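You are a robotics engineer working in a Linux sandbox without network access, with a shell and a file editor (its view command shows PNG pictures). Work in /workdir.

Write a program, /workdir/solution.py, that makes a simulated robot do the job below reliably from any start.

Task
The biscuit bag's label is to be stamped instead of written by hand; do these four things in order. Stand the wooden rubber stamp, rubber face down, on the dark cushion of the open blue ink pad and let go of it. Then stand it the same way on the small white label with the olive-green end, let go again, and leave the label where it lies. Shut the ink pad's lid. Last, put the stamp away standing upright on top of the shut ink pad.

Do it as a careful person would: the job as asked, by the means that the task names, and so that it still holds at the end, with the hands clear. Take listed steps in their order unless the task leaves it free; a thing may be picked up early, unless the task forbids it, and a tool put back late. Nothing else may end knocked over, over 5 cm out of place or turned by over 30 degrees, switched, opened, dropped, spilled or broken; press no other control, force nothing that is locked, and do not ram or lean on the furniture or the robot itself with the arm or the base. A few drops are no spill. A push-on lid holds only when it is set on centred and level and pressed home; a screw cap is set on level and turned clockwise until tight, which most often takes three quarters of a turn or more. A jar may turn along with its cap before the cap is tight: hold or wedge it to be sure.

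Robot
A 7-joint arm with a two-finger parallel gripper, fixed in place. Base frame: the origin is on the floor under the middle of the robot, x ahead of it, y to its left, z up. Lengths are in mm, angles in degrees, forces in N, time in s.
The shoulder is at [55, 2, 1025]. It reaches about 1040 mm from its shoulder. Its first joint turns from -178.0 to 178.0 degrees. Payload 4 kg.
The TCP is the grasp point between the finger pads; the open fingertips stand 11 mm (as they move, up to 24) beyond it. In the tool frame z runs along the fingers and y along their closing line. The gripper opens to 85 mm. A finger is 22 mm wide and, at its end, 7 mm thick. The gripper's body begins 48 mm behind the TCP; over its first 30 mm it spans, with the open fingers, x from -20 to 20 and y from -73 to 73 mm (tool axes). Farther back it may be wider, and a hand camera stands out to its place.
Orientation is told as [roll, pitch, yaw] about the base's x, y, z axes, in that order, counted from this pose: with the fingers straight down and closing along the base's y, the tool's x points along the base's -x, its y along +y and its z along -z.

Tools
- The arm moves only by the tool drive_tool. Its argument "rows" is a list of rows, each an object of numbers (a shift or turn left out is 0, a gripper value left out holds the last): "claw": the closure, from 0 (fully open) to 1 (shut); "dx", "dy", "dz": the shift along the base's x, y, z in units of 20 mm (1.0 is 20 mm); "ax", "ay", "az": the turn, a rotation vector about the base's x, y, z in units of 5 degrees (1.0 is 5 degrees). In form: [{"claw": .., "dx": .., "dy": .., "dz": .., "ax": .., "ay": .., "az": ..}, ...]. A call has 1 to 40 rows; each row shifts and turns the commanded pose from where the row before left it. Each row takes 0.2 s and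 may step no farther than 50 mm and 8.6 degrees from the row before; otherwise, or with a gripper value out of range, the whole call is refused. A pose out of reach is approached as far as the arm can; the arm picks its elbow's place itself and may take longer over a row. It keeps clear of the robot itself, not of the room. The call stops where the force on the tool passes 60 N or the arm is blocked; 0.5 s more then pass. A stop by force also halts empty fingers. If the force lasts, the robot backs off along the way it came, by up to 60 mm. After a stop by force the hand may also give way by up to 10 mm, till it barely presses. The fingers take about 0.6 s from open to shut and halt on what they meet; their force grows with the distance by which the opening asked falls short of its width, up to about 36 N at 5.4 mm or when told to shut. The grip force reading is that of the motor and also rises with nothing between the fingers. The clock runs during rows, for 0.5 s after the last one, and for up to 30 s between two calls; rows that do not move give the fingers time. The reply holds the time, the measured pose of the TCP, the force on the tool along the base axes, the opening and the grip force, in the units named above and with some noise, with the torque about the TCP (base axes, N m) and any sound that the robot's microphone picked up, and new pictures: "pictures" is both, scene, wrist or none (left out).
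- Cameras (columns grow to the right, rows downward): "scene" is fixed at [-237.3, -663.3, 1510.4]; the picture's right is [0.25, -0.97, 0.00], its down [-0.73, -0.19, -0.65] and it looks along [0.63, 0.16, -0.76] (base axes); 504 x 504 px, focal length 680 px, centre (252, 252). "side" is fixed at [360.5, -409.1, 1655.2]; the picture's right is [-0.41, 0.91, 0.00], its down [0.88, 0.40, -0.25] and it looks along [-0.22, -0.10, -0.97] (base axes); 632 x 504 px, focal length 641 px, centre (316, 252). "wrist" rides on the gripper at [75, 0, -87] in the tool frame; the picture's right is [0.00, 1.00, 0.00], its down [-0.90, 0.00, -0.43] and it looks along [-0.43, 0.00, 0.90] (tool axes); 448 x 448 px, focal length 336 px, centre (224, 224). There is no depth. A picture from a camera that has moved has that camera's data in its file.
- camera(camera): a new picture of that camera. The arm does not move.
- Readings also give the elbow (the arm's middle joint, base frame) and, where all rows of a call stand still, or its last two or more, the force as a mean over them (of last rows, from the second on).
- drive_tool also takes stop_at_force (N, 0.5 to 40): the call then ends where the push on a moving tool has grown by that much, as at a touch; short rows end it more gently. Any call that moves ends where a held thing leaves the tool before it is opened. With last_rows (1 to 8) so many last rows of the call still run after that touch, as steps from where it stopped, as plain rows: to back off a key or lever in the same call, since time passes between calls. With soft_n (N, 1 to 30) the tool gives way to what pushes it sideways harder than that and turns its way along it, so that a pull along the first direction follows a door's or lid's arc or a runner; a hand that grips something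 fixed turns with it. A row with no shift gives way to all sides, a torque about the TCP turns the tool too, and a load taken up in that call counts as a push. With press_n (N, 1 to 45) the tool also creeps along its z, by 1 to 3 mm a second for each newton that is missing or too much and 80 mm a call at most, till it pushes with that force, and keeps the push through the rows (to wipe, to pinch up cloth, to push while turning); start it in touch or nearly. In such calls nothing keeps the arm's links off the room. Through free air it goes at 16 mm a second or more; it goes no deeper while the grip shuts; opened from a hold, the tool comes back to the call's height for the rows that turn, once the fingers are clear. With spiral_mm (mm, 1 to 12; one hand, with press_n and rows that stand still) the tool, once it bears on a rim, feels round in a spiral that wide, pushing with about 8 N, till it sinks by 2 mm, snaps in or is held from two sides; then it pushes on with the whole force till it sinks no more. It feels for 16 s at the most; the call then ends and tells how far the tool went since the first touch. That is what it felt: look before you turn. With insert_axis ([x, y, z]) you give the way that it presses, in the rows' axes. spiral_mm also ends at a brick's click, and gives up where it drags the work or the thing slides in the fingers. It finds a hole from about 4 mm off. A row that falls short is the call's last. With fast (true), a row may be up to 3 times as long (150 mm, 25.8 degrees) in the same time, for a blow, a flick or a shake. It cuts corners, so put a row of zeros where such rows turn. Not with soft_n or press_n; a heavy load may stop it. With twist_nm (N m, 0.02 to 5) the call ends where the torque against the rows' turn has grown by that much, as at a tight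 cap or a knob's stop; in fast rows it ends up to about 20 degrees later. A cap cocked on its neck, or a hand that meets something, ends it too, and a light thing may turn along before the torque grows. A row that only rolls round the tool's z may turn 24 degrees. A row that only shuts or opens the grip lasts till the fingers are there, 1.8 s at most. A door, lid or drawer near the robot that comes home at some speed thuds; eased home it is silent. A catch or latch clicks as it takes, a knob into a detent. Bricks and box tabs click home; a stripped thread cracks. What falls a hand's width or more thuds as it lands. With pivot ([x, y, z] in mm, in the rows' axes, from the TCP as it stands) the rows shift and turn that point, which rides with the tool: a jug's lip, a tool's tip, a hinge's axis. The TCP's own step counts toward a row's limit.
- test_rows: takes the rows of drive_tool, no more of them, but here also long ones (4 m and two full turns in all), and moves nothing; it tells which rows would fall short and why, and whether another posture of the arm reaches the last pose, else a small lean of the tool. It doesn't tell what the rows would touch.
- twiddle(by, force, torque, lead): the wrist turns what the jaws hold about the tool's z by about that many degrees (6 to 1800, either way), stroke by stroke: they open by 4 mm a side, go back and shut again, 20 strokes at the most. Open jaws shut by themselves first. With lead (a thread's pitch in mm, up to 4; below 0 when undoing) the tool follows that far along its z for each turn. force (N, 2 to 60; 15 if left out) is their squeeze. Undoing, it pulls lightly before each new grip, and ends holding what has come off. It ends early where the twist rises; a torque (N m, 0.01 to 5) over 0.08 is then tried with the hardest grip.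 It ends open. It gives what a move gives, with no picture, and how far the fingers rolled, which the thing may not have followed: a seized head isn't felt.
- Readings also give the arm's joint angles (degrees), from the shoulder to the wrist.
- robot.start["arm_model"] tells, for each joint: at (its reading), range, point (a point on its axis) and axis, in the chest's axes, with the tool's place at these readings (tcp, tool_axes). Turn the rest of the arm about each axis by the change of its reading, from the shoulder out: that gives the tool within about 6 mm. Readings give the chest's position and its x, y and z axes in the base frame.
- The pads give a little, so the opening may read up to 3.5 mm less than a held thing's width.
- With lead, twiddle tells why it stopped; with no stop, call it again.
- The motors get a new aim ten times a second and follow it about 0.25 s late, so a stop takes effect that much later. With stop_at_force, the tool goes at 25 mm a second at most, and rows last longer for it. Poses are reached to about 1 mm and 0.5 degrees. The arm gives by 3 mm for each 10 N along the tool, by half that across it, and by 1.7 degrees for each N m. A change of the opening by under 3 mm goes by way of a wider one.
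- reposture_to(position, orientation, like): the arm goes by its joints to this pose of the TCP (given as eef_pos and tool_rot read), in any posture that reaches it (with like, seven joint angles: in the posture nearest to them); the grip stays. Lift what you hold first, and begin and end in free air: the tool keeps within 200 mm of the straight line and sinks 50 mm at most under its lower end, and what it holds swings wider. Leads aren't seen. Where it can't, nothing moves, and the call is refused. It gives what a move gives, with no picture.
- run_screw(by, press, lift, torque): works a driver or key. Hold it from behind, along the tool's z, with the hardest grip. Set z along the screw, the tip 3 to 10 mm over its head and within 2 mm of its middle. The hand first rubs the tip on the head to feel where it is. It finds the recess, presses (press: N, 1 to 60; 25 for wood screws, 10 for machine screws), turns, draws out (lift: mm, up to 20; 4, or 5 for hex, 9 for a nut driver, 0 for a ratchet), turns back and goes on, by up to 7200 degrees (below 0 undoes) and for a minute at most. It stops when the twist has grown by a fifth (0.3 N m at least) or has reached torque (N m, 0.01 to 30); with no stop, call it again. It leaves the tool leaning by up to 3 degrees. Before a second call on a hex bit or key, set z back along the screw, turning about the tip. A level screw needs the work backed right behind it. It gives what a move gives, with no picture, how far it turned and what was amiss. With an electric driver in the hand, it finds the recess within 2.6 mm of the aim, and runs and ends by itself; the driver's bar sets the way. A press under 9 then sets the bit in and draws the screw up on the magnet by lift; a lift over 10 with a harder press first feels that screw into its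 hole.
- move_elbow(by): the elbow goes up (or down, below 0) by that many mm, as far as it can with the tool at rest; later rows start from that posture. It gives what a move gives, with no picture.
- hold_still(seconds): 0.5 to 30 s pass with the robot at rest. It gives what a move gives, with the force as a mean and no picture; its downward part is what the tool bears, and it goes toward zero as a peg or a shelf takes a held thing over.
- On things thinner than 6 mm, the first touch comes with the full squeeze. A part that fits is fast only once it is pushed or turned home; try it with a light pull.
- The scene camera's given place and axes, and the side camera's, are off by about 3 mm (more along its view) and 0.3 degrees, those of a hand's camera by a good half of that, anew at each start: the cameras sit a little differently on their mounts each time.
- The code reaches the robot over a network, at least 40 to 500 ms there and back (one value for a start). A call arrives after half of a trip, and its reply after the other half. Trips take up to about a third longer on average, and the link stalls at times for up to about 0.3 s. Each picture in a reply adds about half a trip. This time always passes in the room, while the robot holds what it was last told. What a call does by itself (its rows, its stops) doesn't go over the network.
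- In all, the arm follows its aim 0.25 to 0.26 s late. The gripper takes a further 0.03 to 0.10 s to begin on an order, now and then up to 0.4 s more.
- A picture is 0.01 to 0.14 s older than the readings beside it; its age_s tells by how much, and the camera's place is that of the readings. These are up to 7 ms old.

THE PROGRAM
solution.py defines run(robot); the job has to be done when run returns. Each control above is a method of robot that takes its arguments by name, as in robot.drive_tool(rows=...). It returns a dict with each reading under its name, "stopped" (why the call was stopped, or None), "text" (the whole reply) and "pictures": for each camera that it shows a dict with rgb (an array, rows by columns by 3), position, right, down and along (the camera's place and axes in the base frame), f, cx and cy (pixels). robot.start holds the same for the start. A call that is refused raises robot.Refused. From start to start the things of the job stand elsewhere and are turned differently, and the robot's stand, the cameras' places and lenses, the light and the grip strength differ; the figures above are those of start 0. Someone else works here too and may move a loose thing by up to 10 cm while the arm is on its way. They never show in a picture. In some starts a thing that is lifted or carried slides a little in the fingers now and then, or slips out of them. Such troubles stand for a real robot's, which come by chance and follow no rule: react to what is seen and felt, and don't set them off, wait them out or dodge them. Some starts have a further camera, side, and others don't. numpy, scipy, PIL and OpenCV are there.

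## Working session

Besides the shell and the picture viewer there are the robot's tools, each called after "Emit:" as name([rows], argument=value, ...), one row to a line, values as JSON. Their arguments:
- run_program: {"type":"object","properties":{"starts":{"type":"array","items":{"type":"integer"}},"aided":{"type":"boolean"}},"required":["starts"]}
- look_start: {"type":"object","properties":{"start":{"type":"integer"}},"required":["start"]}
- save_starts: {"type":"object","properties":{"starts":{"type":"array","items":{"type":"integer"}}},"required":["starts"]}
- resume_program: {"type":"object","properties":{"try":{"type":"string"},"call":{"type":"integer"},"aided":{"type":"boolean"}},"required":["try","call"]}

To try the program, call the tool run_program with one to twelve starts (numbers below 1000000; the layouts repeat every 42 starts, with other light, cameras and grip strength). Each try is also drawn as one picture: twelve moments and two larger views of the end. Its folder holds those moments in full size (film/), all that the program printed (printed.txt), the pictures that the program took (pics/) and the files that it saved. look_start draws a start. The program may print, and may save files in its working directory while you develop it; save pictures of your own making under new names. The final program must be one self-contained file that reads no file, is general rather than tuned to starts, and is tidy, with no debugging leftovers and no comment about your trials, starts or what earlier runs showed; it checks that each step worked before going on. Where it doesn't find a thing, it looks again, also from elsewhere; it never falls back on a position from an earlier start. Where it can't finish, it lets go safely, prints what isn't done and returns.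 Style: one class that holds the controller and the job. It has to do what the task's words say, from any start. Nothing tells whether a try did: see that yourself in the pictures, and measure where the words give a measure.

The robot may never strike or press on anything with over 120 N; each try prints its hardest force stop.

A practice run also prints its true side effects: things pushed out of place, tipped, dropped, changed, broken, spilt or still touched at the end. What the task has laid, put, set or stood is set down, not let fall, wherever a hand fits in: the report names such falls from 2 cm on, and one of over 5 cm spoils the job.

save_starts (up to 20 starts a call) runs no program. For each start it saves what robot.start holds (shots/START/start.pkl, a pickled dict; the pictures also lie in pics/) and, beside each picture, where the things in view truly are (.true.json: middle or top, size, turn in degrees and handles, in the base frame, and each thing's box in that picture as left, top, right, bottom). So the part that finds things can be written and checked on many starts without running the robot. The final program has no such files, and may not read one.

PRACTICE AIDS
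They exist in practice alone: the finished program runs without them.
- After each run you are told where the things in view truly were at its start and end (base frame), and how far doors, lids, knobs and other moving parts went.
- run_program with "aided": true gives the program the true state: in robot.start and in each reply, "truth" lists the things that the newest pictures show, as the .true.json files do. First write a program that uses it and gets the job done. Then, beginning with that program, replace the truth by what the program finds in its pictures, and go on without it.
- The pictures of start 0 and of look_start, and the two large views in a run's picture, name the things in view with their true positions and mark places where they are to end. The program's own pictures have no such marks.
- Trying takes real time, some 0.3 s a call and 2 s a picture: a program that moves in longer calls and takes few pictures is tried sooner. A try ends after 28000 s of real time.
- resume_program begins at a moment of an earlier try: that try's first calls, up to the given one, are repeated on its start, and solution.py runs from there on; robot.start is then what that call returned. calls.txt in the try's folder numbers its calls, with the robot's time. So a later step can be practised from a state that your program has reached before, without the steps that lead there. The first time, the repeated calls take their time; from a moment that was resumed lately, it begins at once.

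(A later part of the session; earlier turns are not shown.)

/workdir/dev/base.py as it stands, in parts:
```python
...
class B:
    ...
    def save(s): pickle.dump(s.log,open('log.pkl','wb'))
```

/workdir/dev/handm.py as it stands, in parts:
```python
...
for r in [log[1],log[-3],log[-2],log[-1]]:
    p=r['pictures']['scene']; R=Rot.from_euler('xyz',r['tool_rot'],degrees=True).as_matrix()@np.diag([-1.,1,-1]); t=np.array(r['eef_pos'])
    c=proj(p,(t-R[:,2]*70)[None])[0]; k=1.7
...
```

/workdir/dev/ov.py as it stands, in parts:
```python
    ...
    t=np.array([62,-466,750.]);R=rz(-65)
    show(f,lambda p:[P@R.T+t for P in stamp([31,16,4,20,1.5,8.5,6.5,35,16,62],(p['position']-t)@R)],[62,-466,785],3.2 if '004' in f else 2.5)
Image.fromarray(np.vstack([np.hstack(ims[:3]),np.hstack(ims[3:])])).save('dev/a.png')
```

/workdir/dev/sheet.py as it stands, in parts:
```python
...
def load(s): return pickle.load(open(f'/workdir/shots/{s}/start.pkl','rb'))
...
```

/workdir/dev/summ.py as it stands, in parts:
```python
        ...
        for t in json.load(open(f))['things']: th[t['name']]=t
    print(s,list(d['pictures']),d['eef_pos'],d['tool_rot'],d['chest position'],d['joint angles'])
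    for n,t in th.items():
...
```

View /workdir/dev/a.png

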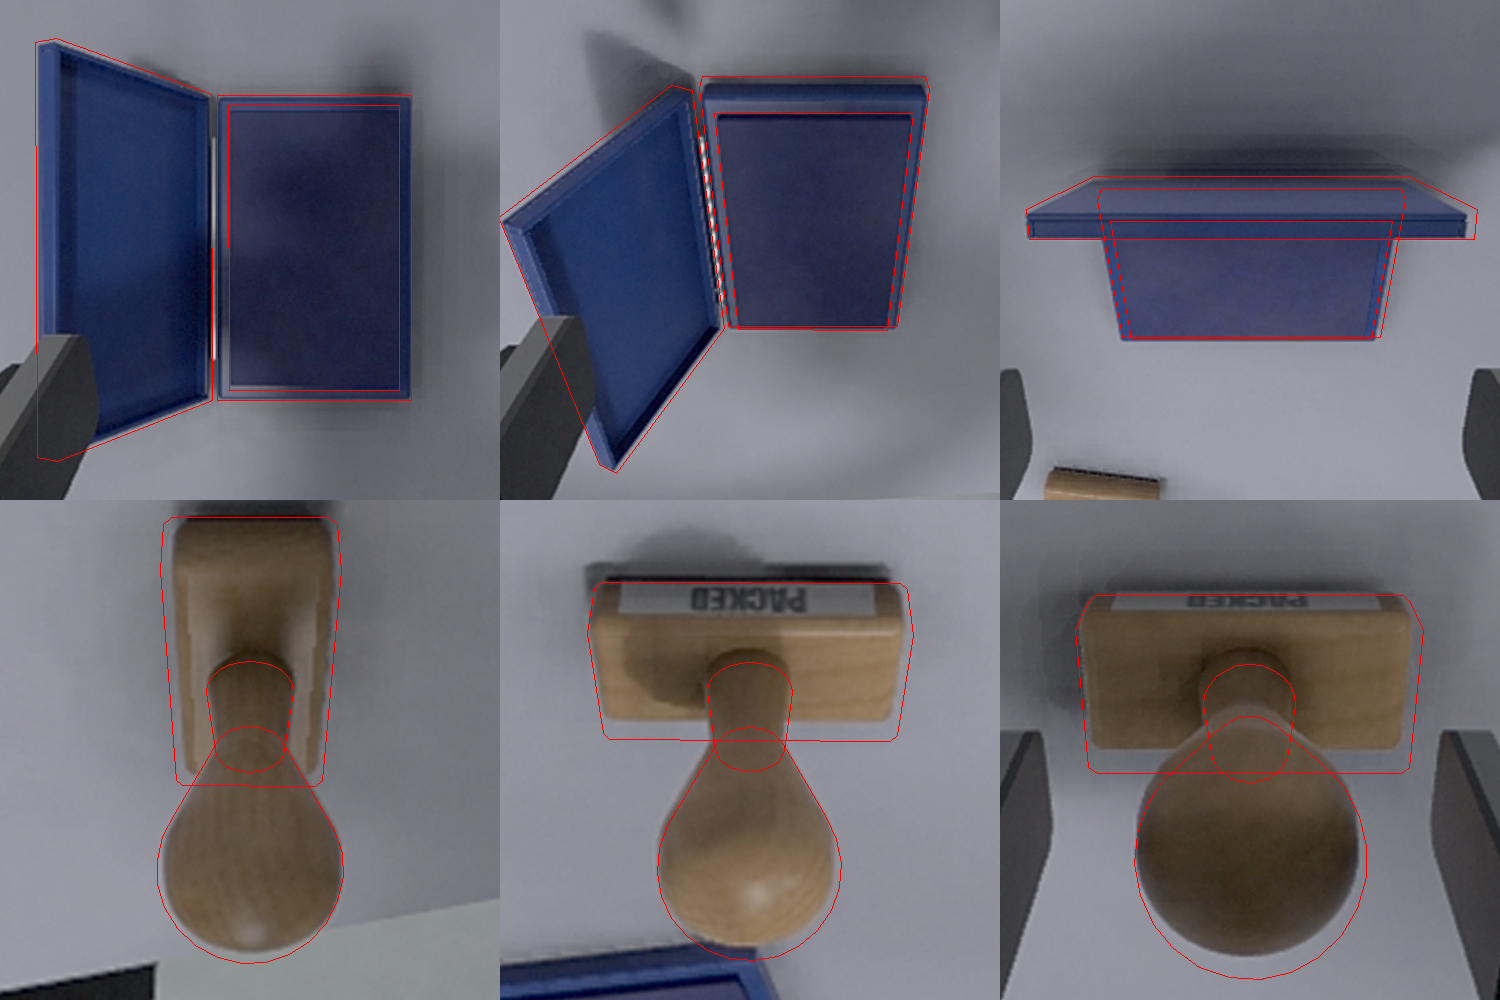

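```bash
cd /workdir; cat > dev/p1.py <<'E'
"""Ink the rubber stamp, stand it on the label, shut the ink pad and put the stamp away on it.

Things are found by fitting their known shapes to colour outlines in the pictures. The same
pictures carve out the free space over the table, through which the moves are planned.
Poses are 4 x 4 matrices in the base frame; lengths are in mm and angles in degrees.
"""
import itertools
from types import SimpleNamespace

import cv2
import numpy as np
from scipy import ndimage, sparse
from scipy.optimize import least_squares, minimize
from scipy.sparse.csgraph import dijkstra
from scipy.spatial.transform import Rotation

UP = np.array([0.0, 0.0, 1.0])
DOWNWARD = np.diag([1.0, -1.0, -1.0, 1.0])  # fingers down, hand camera toward +x
READING_ZERO = np.diag([-1.0, 1.0, -1.0])  # tool axes at which tool_rot reads zero

KNOB = np.array([0.0, 0.0, 61.0])  # from the middle of the rubber face
KNOB_RADIUS = 15.7
BLOCK = (30.8, 13.8, 18.0)  # half length, half width, height
PAD = (55.0, 35.0, 8.0)  # half length, half width, height of the tray
CUSHION = (50.0, 30.0, 14.0)
HINGE = np.array([0.0, 36.3, 8.0])
LID_LENGTH, LID_THICKNESS = 71.3, 7.5
LABEL = (23.0, 9.3)  # half length, half width
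OLIVE_END = -9.5  # the label is olive up to here along its length

FULL_OPENING, OPENING, GRIPPED = 85.0, 58.0, 31.0
STAND_OFF = 60.0  # the hand comes and goes this far along its fingers
HOVER = 18.0  # the stamp is carried this far above what it leaves and arrives on
CELL, MAP_HEIGHT = 5.0, 150.0
LEANS = [(pitch, side) for pitch in (-30, -15, 0, 12, 24, 33, 41, 48) for side in (-12, 0, 12)]
HEADING_STEP = 10
HEADINGS = np.arange(0, 360, HEADING_STEP)
ATTEMPTS = 8


def wrap(angle, period=360.0):
    return (angle + period / 2) % period - period / 2


def unit(vector):
    return vector / (np.linalg.norm(vector, axis=-1, keepdims=True) + 1e-9)


def bearing(vector):
    return np.degrees(np.arctan2(vector[..., 1], vector[..., 0]))


def shift(offset):
    pose = np.eye(4)
    pose[:3, 3] = offset
    return pose


def turn(x=0.0, y=0.0, z=0.0):
    """The turn by a rotation vector."""
    pose = np.eye(4)
    pose[:3, :3] = cv2.Rodrigues(np.radians([x, y, z]))[0]
    return pose


def turn_between(start, end):
    return Rotation.from_matrix(end[:3, :3] @ start[:3, :3].T).as_rotvec(degrees=True)


def moved(pose, points):
    """Points carried by one pose or by a stack of poses."""
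    if np.ndim(points) == 1:
        return pose[..., :3, :3] @ points + pose[..., :3, 3]
    return points @ np.swapaxes(pose[..., :3, :3], -1, -2) + pose[..., None, :3, 3]


def grid(*axes):
    return np.array(list(itertools.product(*axes)), float)


def filled(corners, spacing):
    """Points on the faces of the box that spans the corners."""
    low, high = corners.min(0), corners.max(0)
    points = grid(*(np.linspace(a, b, int(np.ceil((b - a) / spacing)) + 1)
                    for a, b in zip(low, high)))
    return points[((points == low) | (points == high)).any(1)]


def ring(radius, height):
    angles = np.radians(np.arange(0, 360, 15))
    return np.c_[radius * np.cos(angles), radius * np.sin(angles), np.full(len(angles), height)]


def disc(radius):
    return cv2.getStructuringElement(cv2.MORPH_ELLIPSE, (2 * int(round(radius)) + 1,) * 2)


def grown(mask, radius):
    return cv2.dilate(mask.astype(np.uint8), disc(radius)) > 0


class StampJob:
    """The controller and the job. A step that cannot be done raises RuntimeError."""

    def __init__(self, robot):
        self.robot = robot
        self.reading = robot.start
        self.command = self.tool_pose()
        model = robot.start["arm_model"]
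        joints = np.array(model["point"])
        self.shoulder = joints[1] + robot.start["chest position"]
        self.upper_arm = np.linalg.norm(joints[3] - joints[1])
        self.forearm = np.linalg.norm(joints[5] - joints[3])
        self.hand_length = np.linalg.norm(np.array(model["tcp"]) - joints[5])
        self.views = {}  # the newest view of each camera
        self.uncarved = []  # views not yet entered in the map
        self.map = None
        self.table = None  # height of the table top
        self.pad = self.lid = None  # pose of the tray, angle of its lid
        self.label = None
        self.stamp = None  # its pose while it is not held
        self.held = None  # its pose in the tool frame while it is held
        self.take_in(robot.start)

    # ------------------------------------------------------------------ shapes

    @staticmethod
    def hand_boxes(opening):
        """Boxes round the fingers, their links, the palm, the cameras and the wrist."""
        half = opening / 2
        tip = np.sqrt(57.0 ** 2 - (half - 4.8) ** 2) - 32.8
        boxes = []
        for side in (-1, 1):
            boxes += [grid((-11, 11), (side * half, side * (half + 8)), (tip - 38, tip)),
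                      grid((-15, 15), (side * half, side * (half + 18)), (tip - 55, tip - 37)),
                      grid((-20, 20), (side * half, side * (half + 33)), (-70, tip - 48)),
                      grid((-20, 20), (side * 6, side * max(half + 33, 58)), (-100, -62))]
        return boxes + [grid((-38, 38), (-42, 42), (-140, -78)),
                        grid((-60, -38), (-20, 20), (-120, -80)),
                        grid((62, 108), (-17, 17), (-122, -80)),
                        grid((38, 90), (-47, 47), (-170, -130)),
                        grid((-45, 45), (-45, 45), (-230, -140))]

    def hand_points(self, opening, spacing=16.0):
        return np.vstack([filled(box, spacing) for box in self.hand_boxes(opening)])

    @staticmethod
    def stamp_points(spacing):
        length, width, height = BLOCK
        return np.vstack([
            filled(grid((-length, length), (-width, width), (0, height)), spacing),
            filled(grid((-8, 8), (-8, 8), (height, 45)), spacing),
            filled(grid((-14, 14), (-14, 14), (45, KNOB[2] + KNOB_RADIUS)), spacing)])

    @staticmethod
    def stamp_parts(pose, view):
        """The convex parts that make up the stamp's wooden outline in this view."""
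        length, width, top = BLOCK
        bottom, edge = 3.5, 1.5
        ends, sides = (edge - length, length - edge), (edge - width, width - edge)
        block = np.vstack([grid((-length, length), sides, (bottom + edge, top - edge)),
                           grid(ends, (-width, width), (bottom + edge, top - edge)),
                           grid(ends, sides, (bottom, top))])
        waist = ring(6.6, 34.5)
        centre = moved(pose, KNOB)
        sight = view.origin - centre
        across = unit(np.cross(sight, view.axes[0]))
        radius = KNOB_RADIUS / np.sqrt(1 - min(KNOB_RADIUS ** 2 / (sight @ sight), 0.5))
        rim = centre + ring(radius, 0)[:, :2] @ [across, np.cross(unit(sight), across)]
        return [moved(pose, block), moved(pose, np.vstack([ring(8.5, top), waist])),
                np.vstack([moved(pose, waist), rim])]

    @staticmethod
    def pad_boxes(pose, lid):
        """The tray, the cushion and the lid, each as a pose and a box."""
        tray, cushion = (grid((-x, x), (-y, y), (0, z)) for x, y, z in (PAD, CUSHION))
        cover = grid((-PAD[0], PAD[0]), (-LID_LENGTH, PAD[1] - HINGE[1]), (0, LID_THICKNESS))
        return [(pose, tray), (pose, cushion), (pose @ shift(HINGE) @ turn(x=-lid), cover)]

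    def pad_parts(self, pose, lid):
        return [moved(place, box) for place, box in self.pad_boxes(pose, lid)]

    # ---------------------------------------------------------------- pictures

    def take_in(self, reply):
        if "eef_pos" in reply:
            self.reading = reply
        for name, picture in (reply.get("pictures") or {}).items():
            self.views[name] = self.make_view(name, picture)
            self.uncarved.append(self.views[name])

    def make_view(self, name, picture):
        """A picture as colour measures that depend little on the light, with its camera."""
        rgb = cv2.GaussianBlur(picture["rgb"].astype(np.float32), (0, 0), 0.7) + 5
        value = rgb.mean(2)
        bright = value >= np.median(value)
        red, blue = (np.log(rgb[..., channel] / rgb[..., 1]) for channel in (0, 2))
        red, blue = red - np.median(red[bright]), blue - np.median(blue[bright])
        view = SimpleNamespace(
            name=name, shape=value.shape, origin=np.array(picture["position"], float),
            axes=np.array([picture["right"], picture["down"], picture["along"]], float),
            f=picture["f"], centre=np.array([picture["cx"], picture["cy"]]) - 0.5,
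            value=value / np.percentile(value, 75), red=red, yellow=red / 2 - blue,
            wood=np.minimum(np.minimum(red - blue, 4 * red), -2.4 * blue - 1.2 * red + 0.2) - 0.3,
            blue=np.minimum(blue - red, 1.5 * blue) - 0.22)
        view.robot = self.robot_mask(view)
        view.dark = (view.value < 0.3) & (view.blue < 0) & (view.wood < 0)
        return view

    def robot_mask(self, view):
        """Where the robot's own body stands in the view."""
        tool = self.tool_pose()
        parts = [moved(tool, box) for box in self.hand_boxes(max(self.reading["width"], 0.0))]
        if view.name == "wrist":
            return grown(self.silhouette(view, parts[:9]), 5)
        joints = [self.shoulder - 280 * UP, self.shoulder, np.array(self.reading["elbow"]),
                  moved(tool, -self.hand_length * UP), moved(tool, -170 * UP)]
        ball = 68 * unit(grid(*[(-1, 0, 1)] * 3))
        parts += [np.vstack([a + ball, b + ball]) for a, b in zip(joints, joints[1:])]
        return grown(self.silhouette(view, parts), 4)

    @staticmethod
    def project(view, points):
        local = (points - view.origin) @ view.axes.T
        return view.centre + view.f * local[..., :2] / np.maximum(local[..., 2:], 1.0)

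    @staticmethod
    def sight_line(view, pixel):
        """The way through a pixel, scaled to a unit step in depth."""
        return np.append((pixel - view.centre) / view.f, 1.0) @ view.axes

    def on_level(self, view, pixel, height):
        """Where the pixel's line of sight meets a level, if that is near the robot."""
        way = self.sight_line(view, pixel)
        if way[2] > -0.1 or view.origin[2] < height + 20:
            return None
        point = view.origin + way * (height - view.origin[2]) / way[2]
        return point if np.linalg.norm(point - self.shoulder) < 1200 else None

    @staticmethod
    def scale(view, point):
        """Pixels to the mm at a point."""
        return view.f / max((point - view.origin) @ view.axes[2], 20.0)

    def silhouette(self, view, parts):
        mask = np.zeros(view.shape, np.uint8)
        for part in parts:
            corners = np.clip(self.project(view, part), -8000, 8000)
            cv2.fillConvexPoly(mask, cv2.convexHull(np.round(corners).astype(np.int32)), 1)
        return mask > 0

    def distance_outside(self, view, parts, pixels):
        """How far pixels lie outside the outline of the convex parts."""
        distances = []
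        for part in parts:
            corners = self.project(view, part)
            hull = corners[cv2.convexHull(corners.astype(np.float32), returnPoints=False)[:, 0]]
            normals = unit(np.diff(hull, axis=0, append=hull[:1]))[:, ::-1] * [1, -1]
            distances.append((pixels @ normals.T - (normals * hull).sum(1)).max(1))
        return np.min(distances, 0)

    @staticmethod
    def patches(view, measure, least):
        """The patches of a colour as masks, the largest first."""
        mask = (measure > 0) & ~(view.robot & (view.value < 0.12))
        mask = cv2.morphologyEx(mask.astype(np.uint8), cv2.MORPH_OPEN, np.ones((2, 2))) > 0
        labels, count = ndimage.label(grown(mask, 4 if view.name == "wrist" else 1))
        sizes = np.bincount(labels[mask], minlength=count + 1)
        return [(labels == i) & (measure > 0) for i in np.argsort(-sizes)[:6] if sizes[i] >= least]

    @staticmethod
    def trace(view, measure, mask, covered):
        """A patch with the free stretches of its outline, or None if too little shows."""
        field = np.where(grown(mask, 1), measure, -0.2).astype(np.float32)
        fine = cv2.resize(field, None, fx=3, fy=3, interpolation=cv2.INTER_LINEAR) > 0
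        fine = cv2.morphologyEx(fine.astype(np.uint8), cv2.MORPH_CLOSE, disc(4))
        contours, _ = cv2.findContours(fine, cv2.RETR_EXTERNAL, cv2.CHAIN_APPROX_NONE)
        if not contours:
            return None
        pixels = (np.vstack(contours)[:, 0] - 1) / 3
        unsure = grown(covered, 2)
        unsure[:2] = unsure[-2:] = unsure[:, :2] = unsure[:, -2:] = True
        column, row = np.round(pixels).astype(int).T
        pixels = pixels[~unsure[row, column]]
        if len(pixels) < 45:
            return None
        solid = cv2.drawContours(np.zeros_like(fine), contours, -1, 1, cv2.FILLED)[1::3, 1::3] > 0
        return SimpleNamespace(view=view, mask=solid, clear=~covered,
                               pixels=pixels[::max(2, len(pixels) // 250)],
                               middle=np.argwhere(solid).mean(0)[::-1])

    def overlap(self, patch, parts):
        """From 0 to 1, how well a shape and a patch agree where nothing covers them."""
        shape = self.silhouette(patch.view, parts) & patch.clear
        seen = patch.mask & patch.clear
        return np.count_nonzero(shape & seen) / max(np.count_nonzero(shape | seen), 1)

    def fit(self, patch, parts_of, guess, spread):
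        """Fit a shape's numbers to a patch. Outline that falls inside the shape counts little."""
        guess, spread = np.array(guess, float), np.array(spread, float)

        def misfit(numbers, give):
            outside = self.distance_outside(patch.view, parts_of(numbers), patch.pixels) / give
            inward = -np.sqrt(np.log1p(outside ** 2))
            outward = np.sqrt(2 * np.sqrt(1 + outside ** 2) - 2)
            return np.r_[give * np.where(outside < 0, inward, outward),
                         3 * (numbers - guess) / spread]

        numbers = guess
        for give in (6.0, 1.0):
            numbers = numbers + least_squares(
                lambda step: misfit(numbers + step - 10, give), np.full(len(guess), 10.0),
                diff_step=1e-3, max_nfev=15, ftol=1e-3).x - 10
        return self.overlap(patch, parts_of(numbers)), numbers

    def best_fit(self, patch, parts_of, guesses, spread, keep):
        """Centre each guess, whose first two numbers are x and y, and fit the likeliest ones."""
        ranked = []
        for guess in guesses:
            guess = np.array(guess, float)
            parts = parts_of(guess)
            shape = self.silhouette(patch.view, parts) & patch.clear
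            if shape.any():
                moments = cv2.moments(shape.astype(np.uint8))
                middle = np.array([moments["m10"], moments["m01"]]) / moments["m00"]
                level = np.vstack(parts)[:, 2].mean()
                ends = [self.on_level(patch.view, p, level) for p in (middle, patch.middle)]
                if all(end is not None for end in ends):
                    guess[:2] += (ends[1] - ends[0])[:2]
                    ranked.append((self.overlap(patch, parts_of(guess)), guess))
        ranked.sort(key=lambda entry: -entry[0])
        fits = [self.fit(patch, parts_of, guess, spread)
                for score, guess in ranked[:keep] if score > 0.35]
        return max(fits, key=lambda entry: entry[0], default=(0.0, None))

    # ---------------------------------------------------------- finding things

    def pad_cover(self, view):
        """What may hide the pad's outline: the robot, the stamp and dark things."""
        cover = view.robot | grown(view.wood > 0, 3)
        stamp = self.stamp if self.held is None else self.tool_pose() @ self.held
        if stamp is not None:
            cover |= grown(self.silhouette(view, self.stamp_parts(stamp, view)), 5)
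        solid = cv2.morphologyEx(view.dark.astype(np.uint8), cv2.MORPH_OPEN, disc(4))
        return cover | (solid > 0)

    def spot_pad(self, view, measure_table=False):
        """Each ink pad that the view may show, with a score."""
        def parts_of(numbers):
            x, y, z, yaw, lid = numbers
            return self.pad_parts(shift((x, y, z)) @ turn(z=yaw), lid)

        found, cover = [], self.pad_cover(view)
        for mask in self.patches(view, view.blue, 120)[:3]:
            patch = self.trace(view, view.blue, mask, cover)
            if patch is None:
                continue
            if self.table is None:
                depth = view.f * np.sqrt(9000 / np.count_nonzero(patch.mask))
                place = view.origin + depth * self.sight_line(view, patch.middle) - 20 * UP
            else:
                place = self.on_level(view, patch.middle, self.table + 20)
                if place is None or np.count_nonzero(mask) < 2000 * self.scale(view, place) ** 2:
                    continue
                place[2] = self.table
            free = measure_table or self.table is None
            spread = (200, 200, 200 if free else 0.05, 90, 40)
            lids = (115,) if self.lid is None else (0, 50, 85, 115)
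            guesses = [(*place, yaw, lid) for yaw in range(0, 360, 20) for lid in lids]
            score, numbers = self.best_fit(patch, parts_of, guesses, spread, 6)
            if self.pad is not None and np.linalg.norm(self.pad[:2, 3] - place[:2]) < 90:
                known = (*self.pad[:2, 3], self.table, bearing(self.pad[:3, 0]), self.lid)
                again = self.fit(patch, parts_of, known, spread)
                if again[0] > score - 0.015:
                    score, numbers = again
            if score > 0.75:
                found.append(SimpleNamespace(score=score, lid=numbers[4],
                                             pose=shift(numbers[:3]) @ turn(z=numbers[3])))
        return found

    def level_under(self, point):
        """The height of what a thing rests on at this place."""
        if self.pad is not None:
            x, y, _ = np.abs(moved(np.linalg.inv(self.pad), point))
            if x < PAD[0] and y < PAD[1]:
                return self.table + (CUSHION[2] if self.lid > 45 else HINGE[2] + LID_THICKNESS)
        return self.table

    def stamp_patch(self, view, mask):
        solid = cv2.morphologyEx(view.dark.astype(np.uint8), cv2.MORPH_OPEN, disc(6)) > 0
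        cover = view.robot if view.name == "wrist" else (view.robot | solid) & ~grown(mask, 2)
        return self.trace(view, view.wood, mask, cover)

    def spot_stamp(self, view):
        """Each stamp that the view may show, standing or fallen over, with a score."""
        rests = [np.eye(4), shift((0, 40, 14.5)) @ turn(x=89), shift((-40, 0, 30)) @ turn(y=104)]
        found = []
        for mask in self.patches(view, view.wood, 60):
            patch = self.stamp_patch(view, mask)
            place = patch and self.on_level(view, patch.middle, self.table + 30)
            if place is None:
                continue
            if not 500 < np.count_nonzero(mask) / self.scale(view, place) ** 2 < 5000:
                continue
            fits = []
            for rest, level in itertools.product(rests, {self.level_under(place)}):
                def pose_of(numbers):
                    return shift((*numbers[:2], level)) @ turn(z=numbers[2]) @ rest

                standing = rest is rests[0]
                guesses = [(*place[:2], yaw) for yaw in range(0, 180 if standing else 360, 20)]
                score, numbers = self.best_fit(
                    patch, lambda n: self.stamp_parts(pose_of(n), view), guesses, (99, 99, 99), 2)
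                if numbers is not None:
                    fits.append((score + 0.02 * standing, pose_of(numbers)))
            score, pose = max(fits, key=lambda entry: entry[0], default=(0.0, None))
            if view.name == "wrist" and 0.5 < score < 0.88:
                loose = self.fit_loose(patch, pose, 15, 25)
                if loose[0] > score + 0.05:
                    score, pose = loose
            if score > (0.75 if view.name == "wrist" else 0.6):
                found.append(SimpleNamespace(score=score, pose=pose))
        return found

    def fit_loose(self, patch, pose, slide, swing):
        """Fit the stamp with its knob free to shift and its body free to turn about the knob."""
        centre = moved(pose, KNOB)

        def pose_of(numbers):
            return shift(centre + numbers[:3]) @ turn(*numbers[3:]) @ shift(-centre) @ pose

        score, numbers = self.fit(patch, lambda n: self.stamp_parts(pose_of(n), patch.view),
                                  np.zeros(6), [slide] * 3 + [swing] * 3)
        return score, pose_of(numbers)

    def see_held(self):
        """Measure in the newest hand picture how the stamp hangs in the fingers."""
        view, tool = self.views["wrist"], self.tool_pose()
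        pose = tool @ self.held
        centre = moved(pose, KNOB)
        near = grown(self.silhouette(view, self.stamp_parts(pose, view)), 6)
        masks = [mask for mask in self.patches(view, view.wood, 150) if (mask & near).any()]
        patch = self.stamp_patch(view, np.any(masks, 0)) if masks else None
        if patch is None:
            return False
        score, best = self.fit_loose(patch, pose, 8, 20)
        for axis, angle in itertools.product((tool[:3, 1], pose[:3, 2]), (-25, 25, -55, 55)):
            if score < 0.85:
                guess = shift(centre) @ turn(*(axis * angle)) @ shift(-centre) @ pose
                other = self.fit_loose(patch, guess, 8, 20)
                if other[0] > score + 0.02:
                    score, best = other
        if score > 0.7:
            self.held = np.linalg.inv(tool) @ best
        return score > 0.7

    def spot_label(self, view):
        """Each label that the view may show, matched as a pattern of yellowness on the table."""
        spots = grid(np.arange(-31, 32, 1.5), np.arange(-17, 18, 1.5), [0])
        cover = view.robot | grown(view.dark | (view.blue > 0) | (view.wood > -0.1), 2)
        if self.held is not None:
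            parts = self.stamp_parts(self.tool_pose() @ self.held, view)
            cover |= grown(self.silhouette(view, parts), 5)
        clear = (~cover).astype(np.float32)
        middle = self.on_level(view, view.centre, self.table)
        size = self.scale(view, middle) if middle is not None else 1.0

        def smooth(width):
            return (cv2.GaussianBlur(view.yellow * clear, (0, 0), width)
                    / (cv2.GaussianBlur(clear, (0, 0), width) + 0.05))

        response = (smooth(2.5 * size) - smooth(16 * size)) * clear
        peaks = np.argwhere((response == ndimage.maximum_filter(response, int(24 * size) + 1))
                            & (response > 0.035))
        places = [self.on_level(view, peak[::-1], self.table)
                  for peak in sorted(peaks, key=lambda peak: -response[tuple(peak)])]
        found = []
        for place in [place for place in places if place is not None][:10]:
            blur = max(0.8, 0.9 / self.scale(view, place))

            def band(along, low, high):
                return (np.tanh((along - low) / blur) - np.tanh((along - high) / blur)) / 2

            pattern = band(spots[:, 1], -LABEL[1], LABEL[1]) * (
                0.09 * band(spots[:, 0], -LABEL[0], LABEL[0])
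                + 0.14 * band(spots[:, 0], -LABEL[0], OLIVE_END))

            def pose_of(numbers):
                return shift((*numbers[:2], self.table)) @ turn(z=numbers[2])

            def match(numbers):
                at = self.project(view, moved(pose_of(numbers), spots))[:, ::-1].T
                weight = ndimage.map_coordinates(clear, at, order=1) + 1e-6
                seen = ndimage.map_coordinates(view.yellow, at, order=1)
                shown = np.average(weight, weights=pattern > 0.04)
                (own, both), (_, other) = np.cov(pattern, seen, aweights=weight) + 1e-9
                gain = both / own
                return (both / np.sqrt(own * other) - max(0.7 - shown, 0)
                        - max(0.6 - gain, 0) - max(gain - 1.6, 0))

            from_olive = np.array([(LABEL[0] - OLIVE_END) / 2, 0, 0])
            guess = max((np.append((place + moved(turn(z=yaw), from_olive))[:2], yaw)
                         for yaw in range(0, 360, 15)), key=match)
            if match(guess) > 0.35:
                best = minimize(lambda numbers: -match(numbers), guess, method="Nelder-Mead",
                                options={"initial_simplex": guess + 3 * np.eye(4, 3),
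                                         "xatol": 0.1, "fatol": 1e-3})
                if -best.fun > (0.8 if view.name == "wrist" else 0.6):
                    found.append(SimpleNamespace(score=-best.fun, pose=pose_of(best.x)))
        return found

E
cat > dev/t1.py <<'E'
import sys,json,pickle,time,types
import numpy as np
src=open('/workdir/dev/p1.py').read()+'''
    def tool_pose(self):
        pose = shift(self.reading["eef_pos"])
        pose[:3, :3] = Rotation.from_euler("xyz", self.reading["tool_rot"], degrees=True).as_matrix() @ READING_ZERO
        return pose
'''
exec(src)
def truth(s):
    th={}
    for cam in ('scene','side','wrist'):
        for t in json.load(open(f'/workdir/shots/{s}/pics/000_{cam}.true.json'))['things']:
            th[t['name']]=t
            if 'box' in t: th[(t['name'],cam)]=1
    return th
for s in range(int(sys.argv[1]),int(sys.argv[2])):
    d=pickle.load(open(f'/workdir/shots/{s}/start.pkl','rb')); th=truth(s)
    t0=time.time(); j=StampJob(types.SimpleNamespace(start=d))
    def fmt(fs,name,cam,per=360):
        t=th[name]; o=''
        for f in sorted(fs,key=lambda f:-f.score):
            e=f.pose[:3,3]-[*t['centre'][:2],750]
            o+=f"[{f.score:.2f} {np.linalg.norm(e[:2]):.0f}"+(f" z{e[2]:.0f} L{f.lid:.0f}" if name=='ink pad' else '')+f" {wrap(bearing(f.pose[:3,0])-t['yaw'],per):.0f}°"+(' LY' if f.pose[2,2]<.9 else '')+"]"
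        return o or ('MISS' if (name,cam) in th else '-')
    o={c:fmt(j.spot_pad(v),'ink pad',c) for c,v in j.views.items()}
    j.table=750.
    print(s,' | '.join(f"{o[c]} {fmt(j.spot_stamp(v),'rubber stamp',c,180)} {fmt(j.spot_label(v),'sticky label',c)}" for c,v in j.views.items()),f'{time.time()-t0:.0f}s',flush=True)
E
export OMP_NUM_THREADS=1; (python3 dev/t1.py 0 21 > dev/o1.txt 2>&1 &  python3 dev/t1.py 21 42 > dev/o2.txt 2>&1; wait); cat dev/o1.txt dev/o2.txt
```

```text
0 [0.97 9 z-15 L117 1°] [0.90 4 -2°][0.63 882 68° LY][0.62 728 51° LY] [0.98 5 1°][0.78 852 155°] | - [0.88 11 0°] MISS | [0.98 2 z-6 L116 0°] [0.94 2 -0°][0.67 396 21°] [0.98 1 0°][0.61 3 -179°] 7s
1 [0.97 9 z-13 L119 -0°] [0.75 1 -1°][0.74 744 9° LY] [0.98 3 -0°][0.79 869 -31°][0.66 791 134°][0.65 610 152°][0.62 712 159°] | - - [0.81 849 24°] | [0.95 5 z-6 L117 1°] [0.96 2 1°][0.83 951 18° LY] [0.98 1 0°][0.77 657 153°][0.72 625 -171°][0.70 782 -136°] 9s
2 [0.97 7 z-4 L118 -0°] [0.95 6 -0°] [0.98 9 0°][0.65 612 -25°][0.61 8 -180°] | [0.99 7 z-3 L116 -0°] [0.98 2 -0°] - | [0.96 55 z1 L142 180°] [0.92 3 -0°][0.61 443 84°] [0.75 900 -145°] 6s
3 [0.80 95 z-120 L180 90°] [0.88 9 3°] [0.98 9 0°] | [0.97 3 z1 L116 -1°] [0.97 2 0°] MISS | [0.98 1 z-12 L117 -1°] [0.93 2 -1°][0.63 375 77°] [0.98 2 0°][0.72 659 -82°][0.63 0 -180°] 5s
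4 [0.97 6 z-4 L116 -0°] [0.97 5 -1°] [0.99 3 -0°] | [0.88 38 z-99 L98 -9°] [0.77 735 18°] - | [0.98 4 z-9 L116 -0°] [0.92 3 0°] [0.98 4 -0°] 5s
5 [0.91 63 z18 L174 -174°] [0.88 2 -4°][0.65 393 59° LY] [0.97 1 0°][0.63 1 -180°] | MISS - - | [0.96 0 z-6 L117 -0°] [0.92 3 0°] [0.99 3 0°][0.65 3 -180°] 4s
6 [0.98 3 z5 L114 -0°] [0.95 8 -0°][0.69 442 -51° LY] [0.98 9 -0°] | [0.98 6 z-5 L117 0°] [0.95 3 1°] MISS | [0.97 54 z4 L142 180°] [0.92 4 -1°][0.62 455 -66°] [0.98 3 -1°][0.65 256 12°][0.61 255 -149°] 5s
7 [0.98 6 z-7 L118 -0°] [0.88 9 -0°][0.66 698 -75° LY][0.64 775 -79° LY][0.61 720 73° LY] [0.98 7 1°][0.67 815 -14°] | [0.97 3 z-4 L117 -0°] [0.95 1 -0°] - | [0.98 7 z-20 L118 0°] [0.98 2 1°] [0.99 1 0°][0.61 2 -180°] 7s
8 [0.93 33 z-19 L118 1°] [0.89 6 2°][0.74 905 -90°][0.62 736 -11° LY] [0.98 5 0°][0.64 1284 -129°] | [0.97 2 z-5 L117 -0°] - - | [0.97 0 z-1 L117 -0°] [0.95 1 2°] [0.99 0 0°] 7s
9 [0.97 18 z-10 L116 -0°] [0.90 7 0°] [0.88 6 -0°][0.61 712 176°] | MISS MISS - | [0.95 27 z57 L111 89°] [0.91 4 1°] [0.97 4 -0°][0.62 793 154°] 5s
10 [0.97 4 z-7 L115 0°] [0.88 4 1°][0.71 374 -49° LY] [0.96 4 2°] | [0.98 2 z1 L118 -0°] - - | [0.96 23 z33 L134 88°] [0.93 1 1°] [0.99 1 0°][0.66 4 -180°][0.65 901 151°][0.64 900 -11°] 5s
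11 [0.96 15 z-5 L117 1°] [0.94 7 1°][0.74 902 -53° LY] [0.98 9 0°][0.70 878 157°] | [0.98 1 z2 L116 0°] - - | [0.88 63 z-0 L161 171°] [0.93 1 0°] [0.98 1 -0°][0.63 799 48°] 8s
12 [0.98 9 z-6 L116 1°] [0.96 9 -0°][0.69 375 63° LY] [0.98 12 1°] | [0.97 172 z-107 L179 92°] [0.96 4 -1°] - | [0.96 4 z-10 L116 -0°] [0.90 2 -0°][0.77 731 -22° LY][0.70 778 -46°] [0.81 921 -155°][0.63 704 7°] 7s
13 [0.96 18 z-8 L117 1°] [0.79 9 -11°][0.73 801 53° LY] [0.97 8 -0°][0.80 902 140°][0.67 724 -28°][0.66 658 151°][0.62 820 -21°] | [0.98 2 z-0 L116 0°] - - | [0.97 5 z-9 L117 0°] [0.95 2 0°] [0.98 1 0°] 6s
14 [0.94 11 z-3 L118 1°] [0.95 8 0°] [0.95 8 -2°][0.78 844 -8°][0.65 1064 161°][0.65 731 63°][0.61 1117 144°] | [0.98 3 z5 L114 1°] [0.89 904 62°] - | [0.91 3 z126 L110 -88°] [0.97 3 -0°] [0.98 3 0°][0.62 495 180°] 5s
15 [0.96 15 z-6 L117 0°] [0.95 7 1°][0.63 960 77°] [0.98 8 0°][0.74 843 148°][0.67 838 26°][0.61 673 72°] | [0.98 3 z7 L116 -0°] - - | [0.98 2 z2 L117 -0°] [0.97 2 1°] [0.96 1 -0°] 7s
16 [0.96 10 z-9 L116 1°] [0.92 4 2°][0.64 859 8° LY] [0.98 4 0°][0.75 896 104°][0.66 725 -12°][0.64 824 -44°][0.62 659 167°] | - - - | [0.97 3 z-6 L116 0°] [0.91 3 1°][0.64 974 22° LY][0.62 409 -25°] [0.98 3 1°][0.80 870 174°] 7s
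17 [0.95 6 z-1 L117 -1°] [0.94 6 0°][0.77 447 52° LY] [0.98 7 -0°][0.77 934 45°][0.60 837 -128°] | [0.99 28 z5 L181 90°] - - | [0.95 3 z-9 L117 -0°] [0.91 2 0°][0.66 431 -20°] [0.98 4 1°] 8s
18 [0.85 24 z-30 L126 -87°] [0.87 6 1°][0.68 715 -78° LY][0.61 843 -74° LY] [0.98 3 1°][0.83 943 80°][0.63 691 64°][0.62 913 92°] | [0.97 9 z-5 L116 -0°] MISS - | [0.95 1 z-2 L119 1°] [0.92 2 -1°] [0.99 2 1°][0.60 4 -179°] 6s
19 [0.93 3 z0 L122 -1°] [0.95 4 -1°][0.64 425 -34° LY] [0.98 4 0°] | [0.98 2 z-2 L114 -0°] [0.95 2 1°] [0.80 5 -8°] | [0.97 5 z-8 L117 0°] [0.91 4 -1°] [0.98 4 0°][0.62 558 85°] 5s
20 MISS [0.96 3 -2°] [0.98 3 -0°] | - - - | [0.97 1 z-11 L118 0°] [0.95 2 1°] [0.98 3 0°] 4s
21 [0.97 4 z-10 L117 -0°] [0.88 4 -3°][0.67 423 69° LY] [0.98 7 0°] | [0.95 222 z-143 L118 -170°] [0.94 2 0°] - | [0.93 4 z-9 L117 0°] [0.95 3 1°] [0.98 3 0°] 6s
22 [0.98 8 z-3 L116 -0°] [0.86 10 -2°][0.66 370 40° LY] [0.97 10 1°] | - [0.96 2 1°] [0.98 2 -0°] | [0.97 2 z2 L117 -0°] [0.97 2 -0°][0.69 373 40°] [0.98 3 0°][0.66 742 4°] 6s
23 [0.91 9 z-8 L118 0°] [0.83 4 -4°] [0.97 5 1°][0.81 831 -84°][0.63 674 -2°] | [0.99 2 z-2 L115 -1°] - - | [0.96 3 z-3 L118 0°] [0.97 4 0°] [0.98 4 0°][0.62 2 -180°] 6s
24 [0.77 89 z-88 L175 -89°] [0.90 4 -2°][0.63 854 23° LY][0.61 718 -9° LY] [0.98 4 -0°][0.79 820 25°][0.68 633 -136°] | - - - | [0.89 2 z-5 L118 0°] [0.96 2 0°] [0.98 2 0°][0.60 3 -180°] 5s
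25 [0.92 12 z-13 L117 -0°] [0.96 3 -0°][0.67 749 64° LY] [0.98 2 -1°][0.63 812 -146°][0.61 651 -133°] | [0.98 4 z3 L116 0°] [0.98 5 -1°] - | [0.96 60 z-14 L150 178°] [0.90 4 -1°] [0.98 5 -0°] 6s
26 [0.92 78 z194 L84 91°] [0.93 4 0°][0.65 400 -83° LY] [0.98 6 0°] | [0.97 2 z3 L117 1°] [0.99 4 -0°] - | [0.98 2 z-15 L116 0°] [0.96 1 -0°] [0.99 1 0°][0.69 667 173°][0.68 721 176°] 4s
27 MISS [0.90 1 1°][0.70 711 -2° LY][0.62 862 -14° LY] [0.98 2 0°][0.66 732 -150°][0.64 834 -114°][0.63 713 48°] | - - - | [0.96 7 z-8 L119 0°] [0.94 5 0°][0.81 748 -74°] [0.98 4 -0°][0.80 619 148°][0.63 792 21°] 6s
28 MISS [0.85 8 -3°][0.72 861 -22° LY] [0.98 8 0°][0.78 1014 78°][0.67 958 31°][0.64 754 80°][0.63 895 88°][0.62 1055 39°] | MISS [0.90 3 3°] [0.97 5 0°] | [0.98 3 z-9 L116 -0°] [0.93 2 0°][0.63 384 8°] [0.99 2 0°][0.61 0 -180°] 4s
29 [0.97 10 z-7 L116 0°] [0.92 2 1°][0.65 675 -34° LY][0.63 841 4° LY] [0.98 2 1°][0.78 852 -69°][0.72 836 126°][0.65 783 108°][0.60 676 143°] | MISS - [0.81 642 152°] | [0.93 23 z59 L115 89°] [0.93 1 -1°] MISS 7s
30 [0.96 2 z-2 L117 0°] [0.95 1 1°][0.70 382 -14° LY] [0.98 2 1°] | [0.89 160 z-97 L115 -179°] [0.91 1 1°] [0.98 2 -0°] | [0.97 4 z-9 L116 1°] [0.96 2 1°][0.73 387 -13°] [0.98 2 0°][0.60 2 180°] 5s
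31 [0.96 15 z-12 L117 0°] [0.93 3 -1°][0.70 900 -28° LY][0.69 822 -37° LY] [0.98 3 -1°] | [0.97 2 z-3 L116 -1°] - [0.82 809 -164°] | [0.95 9 z-11 L117 0°] [0.93 413 -30° LY][0.92 2 0°] [0.98 3 0°][0.70 815 112°][0.64 649 12°][0.62 809 -176°] 6s
32 [0.89 148 z240 L78 -94°] [0.84 5 4°][0.69 729 -25° LY][0.61 877 -26° LY] [0.97 5 -0°][0.79 1077 -19°][0.76 1029 -111°][0.70 967 160°][0.62 799 3°][0.61 884 -178°][0.61 872 170°] | - [0.89 3 -2°] - | [0.97 2 z-14 L116 1°] [0.94 6 0°][0.62 372 -60°] [0.98 6 -0°][0.62 6 -180°] 7s
33 [0.95 15 z-15 L118 0°] [0.88 5 3°][0.68 760 50° LY] [0.98 5 -1°][0.81 855 99°][0.64 857 137°] | [0.98 2 z3 L115 0°] - - | [0.96 2 z-2 L117 -0°] [0.96 3 -0°] [0.99 3 0°][0.72 565 173°] 7s
34 [0.84 52 z52 L182 169°] [0.95 5 1°][0.65 354 13° LY] [0.98 4 0°] | [0.99 88 z-98 L178 90°] [0.96 1 0°] - | [0.97 4 z-3 L117 -0°] [0.96 2 -0°][0.71 366 14°] [0.98 2 0°] 5s
35 [0.96 4 z-11 L117 -0°] [0.94 9 0°][0.70 363 -59° LY][0.67 700 -49° LY] [0.98 9 -0°] | [0.97 4 z-1 L116 -1°] [0.98 2 1°] [0.98 3 -0°] | [0.89 5 z-9 L118 -1°] [0.92 4 1°] MISS 5s
36 [0.89 157 z241 L90 -86°] [0.94 1 -0°][0.65 737 54° LY][0.64 884 -40° LY] [0.98 3 1°][0.75 690 149°][0.74 826 150°][0.63 575 107°][0.61 765 103°] | [0.99 65 z-70 L115 1°] [0.99 1 1°] - | [0.93 21 z83 L117 88°] [0.94 3 -1°] [0.72 805 -157°] 8s
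37 [0.94 20 z-8 L115 1°] [0.78 7 1°] [0.97 5 -1°][0.65 883 43°] | [0.93 47 z44 L230 180°] [0.96 1 -1°] - | [0.97 8 z-19 L117 0°] [0.93 3 -0°] [0.98 4 -0°][0.61 6 180°] 6s
38 [0.95 3 z-1 L115 0°] [0.85 2 -0°][0.76 449 -57°] [0.97 3 0°] | [0.95 11 z-3 L116 -1°] [0.98 3 -1°] [0.98 3 -0°] | [0.97 4 z-13 L117 -0°] [0.92 4 -1°] MISS 5s
39 [0.94 35 z-33 L118 0°] [0.85 4 -0°] [0.97 5 -0°][0.78 954 170°][0.64 893 -29°] | [0.95 3 z-1 L117 0°] [0.96 2 2°] - | [0.97 2 z0 L116 0°] [0.94 2 1°][0.65 400 12°] [0.98 2 0°] 5s
40 [0.95 11 z-16 L117 1°] [0.92 4 2°][0.72 695 -65° LY] [0.98 4 0°][0.72 565 32°][0.64 788 102°] | [0.98 5 z-6 L114 2°] [1.00 2 -1°] - | [0.98 1 z-5 L116 -0°] [0.97 1 0°][0.61 413 89°] [0.98 2 0°] 7s
41 [0.97 6 z-5 L117 -1°] [0.96 2 -1°][0.64 474 -41° LY] [0.98 1 -0°] | [0.95 5 z-4 L118 -1°] [0.96 2 -1°] [0.98 2 -0°] | [0.97 24 z55 L111 89°] [0.92 3 -2°] [0.98 4 -0°][0.63 635 -106°] 5s
```

```bash
cd /workdir; cat > dev/t2.py <<'E'
import sys; sys.argv=['',0,0]
exec(open('/workdir/dev/t1.py').read())
import cv2
from PIL import Image
ims=[]
def tile(v,rgb,c,r):
    k=100/r; M=np.array([[k,0,100-k*c[0]],[0,k,100-k*c[1]]])
    b=v.red/2-v.yellow; ratio=np.where(v.blue>0,-v.red/np.maximum(b,0.05),0)
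    m=np.where((v.blue>0)[...,None],cv2.applyColorMap(np.clip(ratio*255/0.8,0,255).astype(np.uint8),cv2.COLORMAP_JET)[...,::-1],0).astype(np.uint8)
    ims.append(np.vstack([cv2.warpAffine((255*(rgb/255.)**0.6).astype(np.uint8),M,(200,200)),cv2.warpAffine(m,M,(200,200))]))
W=[];Bi=[]
for s in range(42):
    d=pickle.load(open(f'/workdir/shots/{s}/start.pkl','rb')); th=truth(s); j=StampJob(types.SimpleNamespace(start=d)); j.table=750.
    for c,v in j.views.items():
        if (s,c) in [(2,'side'),(3,'scene'),(5,'scene'),(26,'scene'),(32,'scene'),(10,'scene'),(15,'scene')]:
            p=np.array(th['ink pad']['centre']); tile(v,d['pictures'][c]['rgb'],j.project(v,p+[0,0,20]),90*j.scale(v,p))
        sp=j.project(v,np.array(th['rubber stamp']['centre']))
        for m in j.patches(v,v.wood,100):
            b=v.red/2-v.yellow; q=np.median(v.red[m]/-b[m]); sp_=np.subtract(*np.percentile(v.red[m]/-b[m],[80,20]))
            (W if np.linalg.norm(np.argwhere(m).mean(0)[::-1]-sp)<40 else Bi).append((q,sp_))
print(np.percentile(W,[0,3,50,97,100],axis=0).T.round(2)); print(np.percentile(Bi,[0,3,10,25,50,75,97,100],axis=0).T.round(2))
Image.fromarray(np.hstack(ims)).save('/workdir/dev/a.png')
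E
python3 dev/t2.py
```

```text
[[0.59 0.6  0.65 0.71 0.81]
 [0.07 0.07 0.11 0.17 0.19]]
[[0.28 0.3  0.33 0.35 0.39 0.45 1.73 1.79]
 [0.02 0.03 0.03 0.06 0.16 0.25 0.38 0.49]]
```

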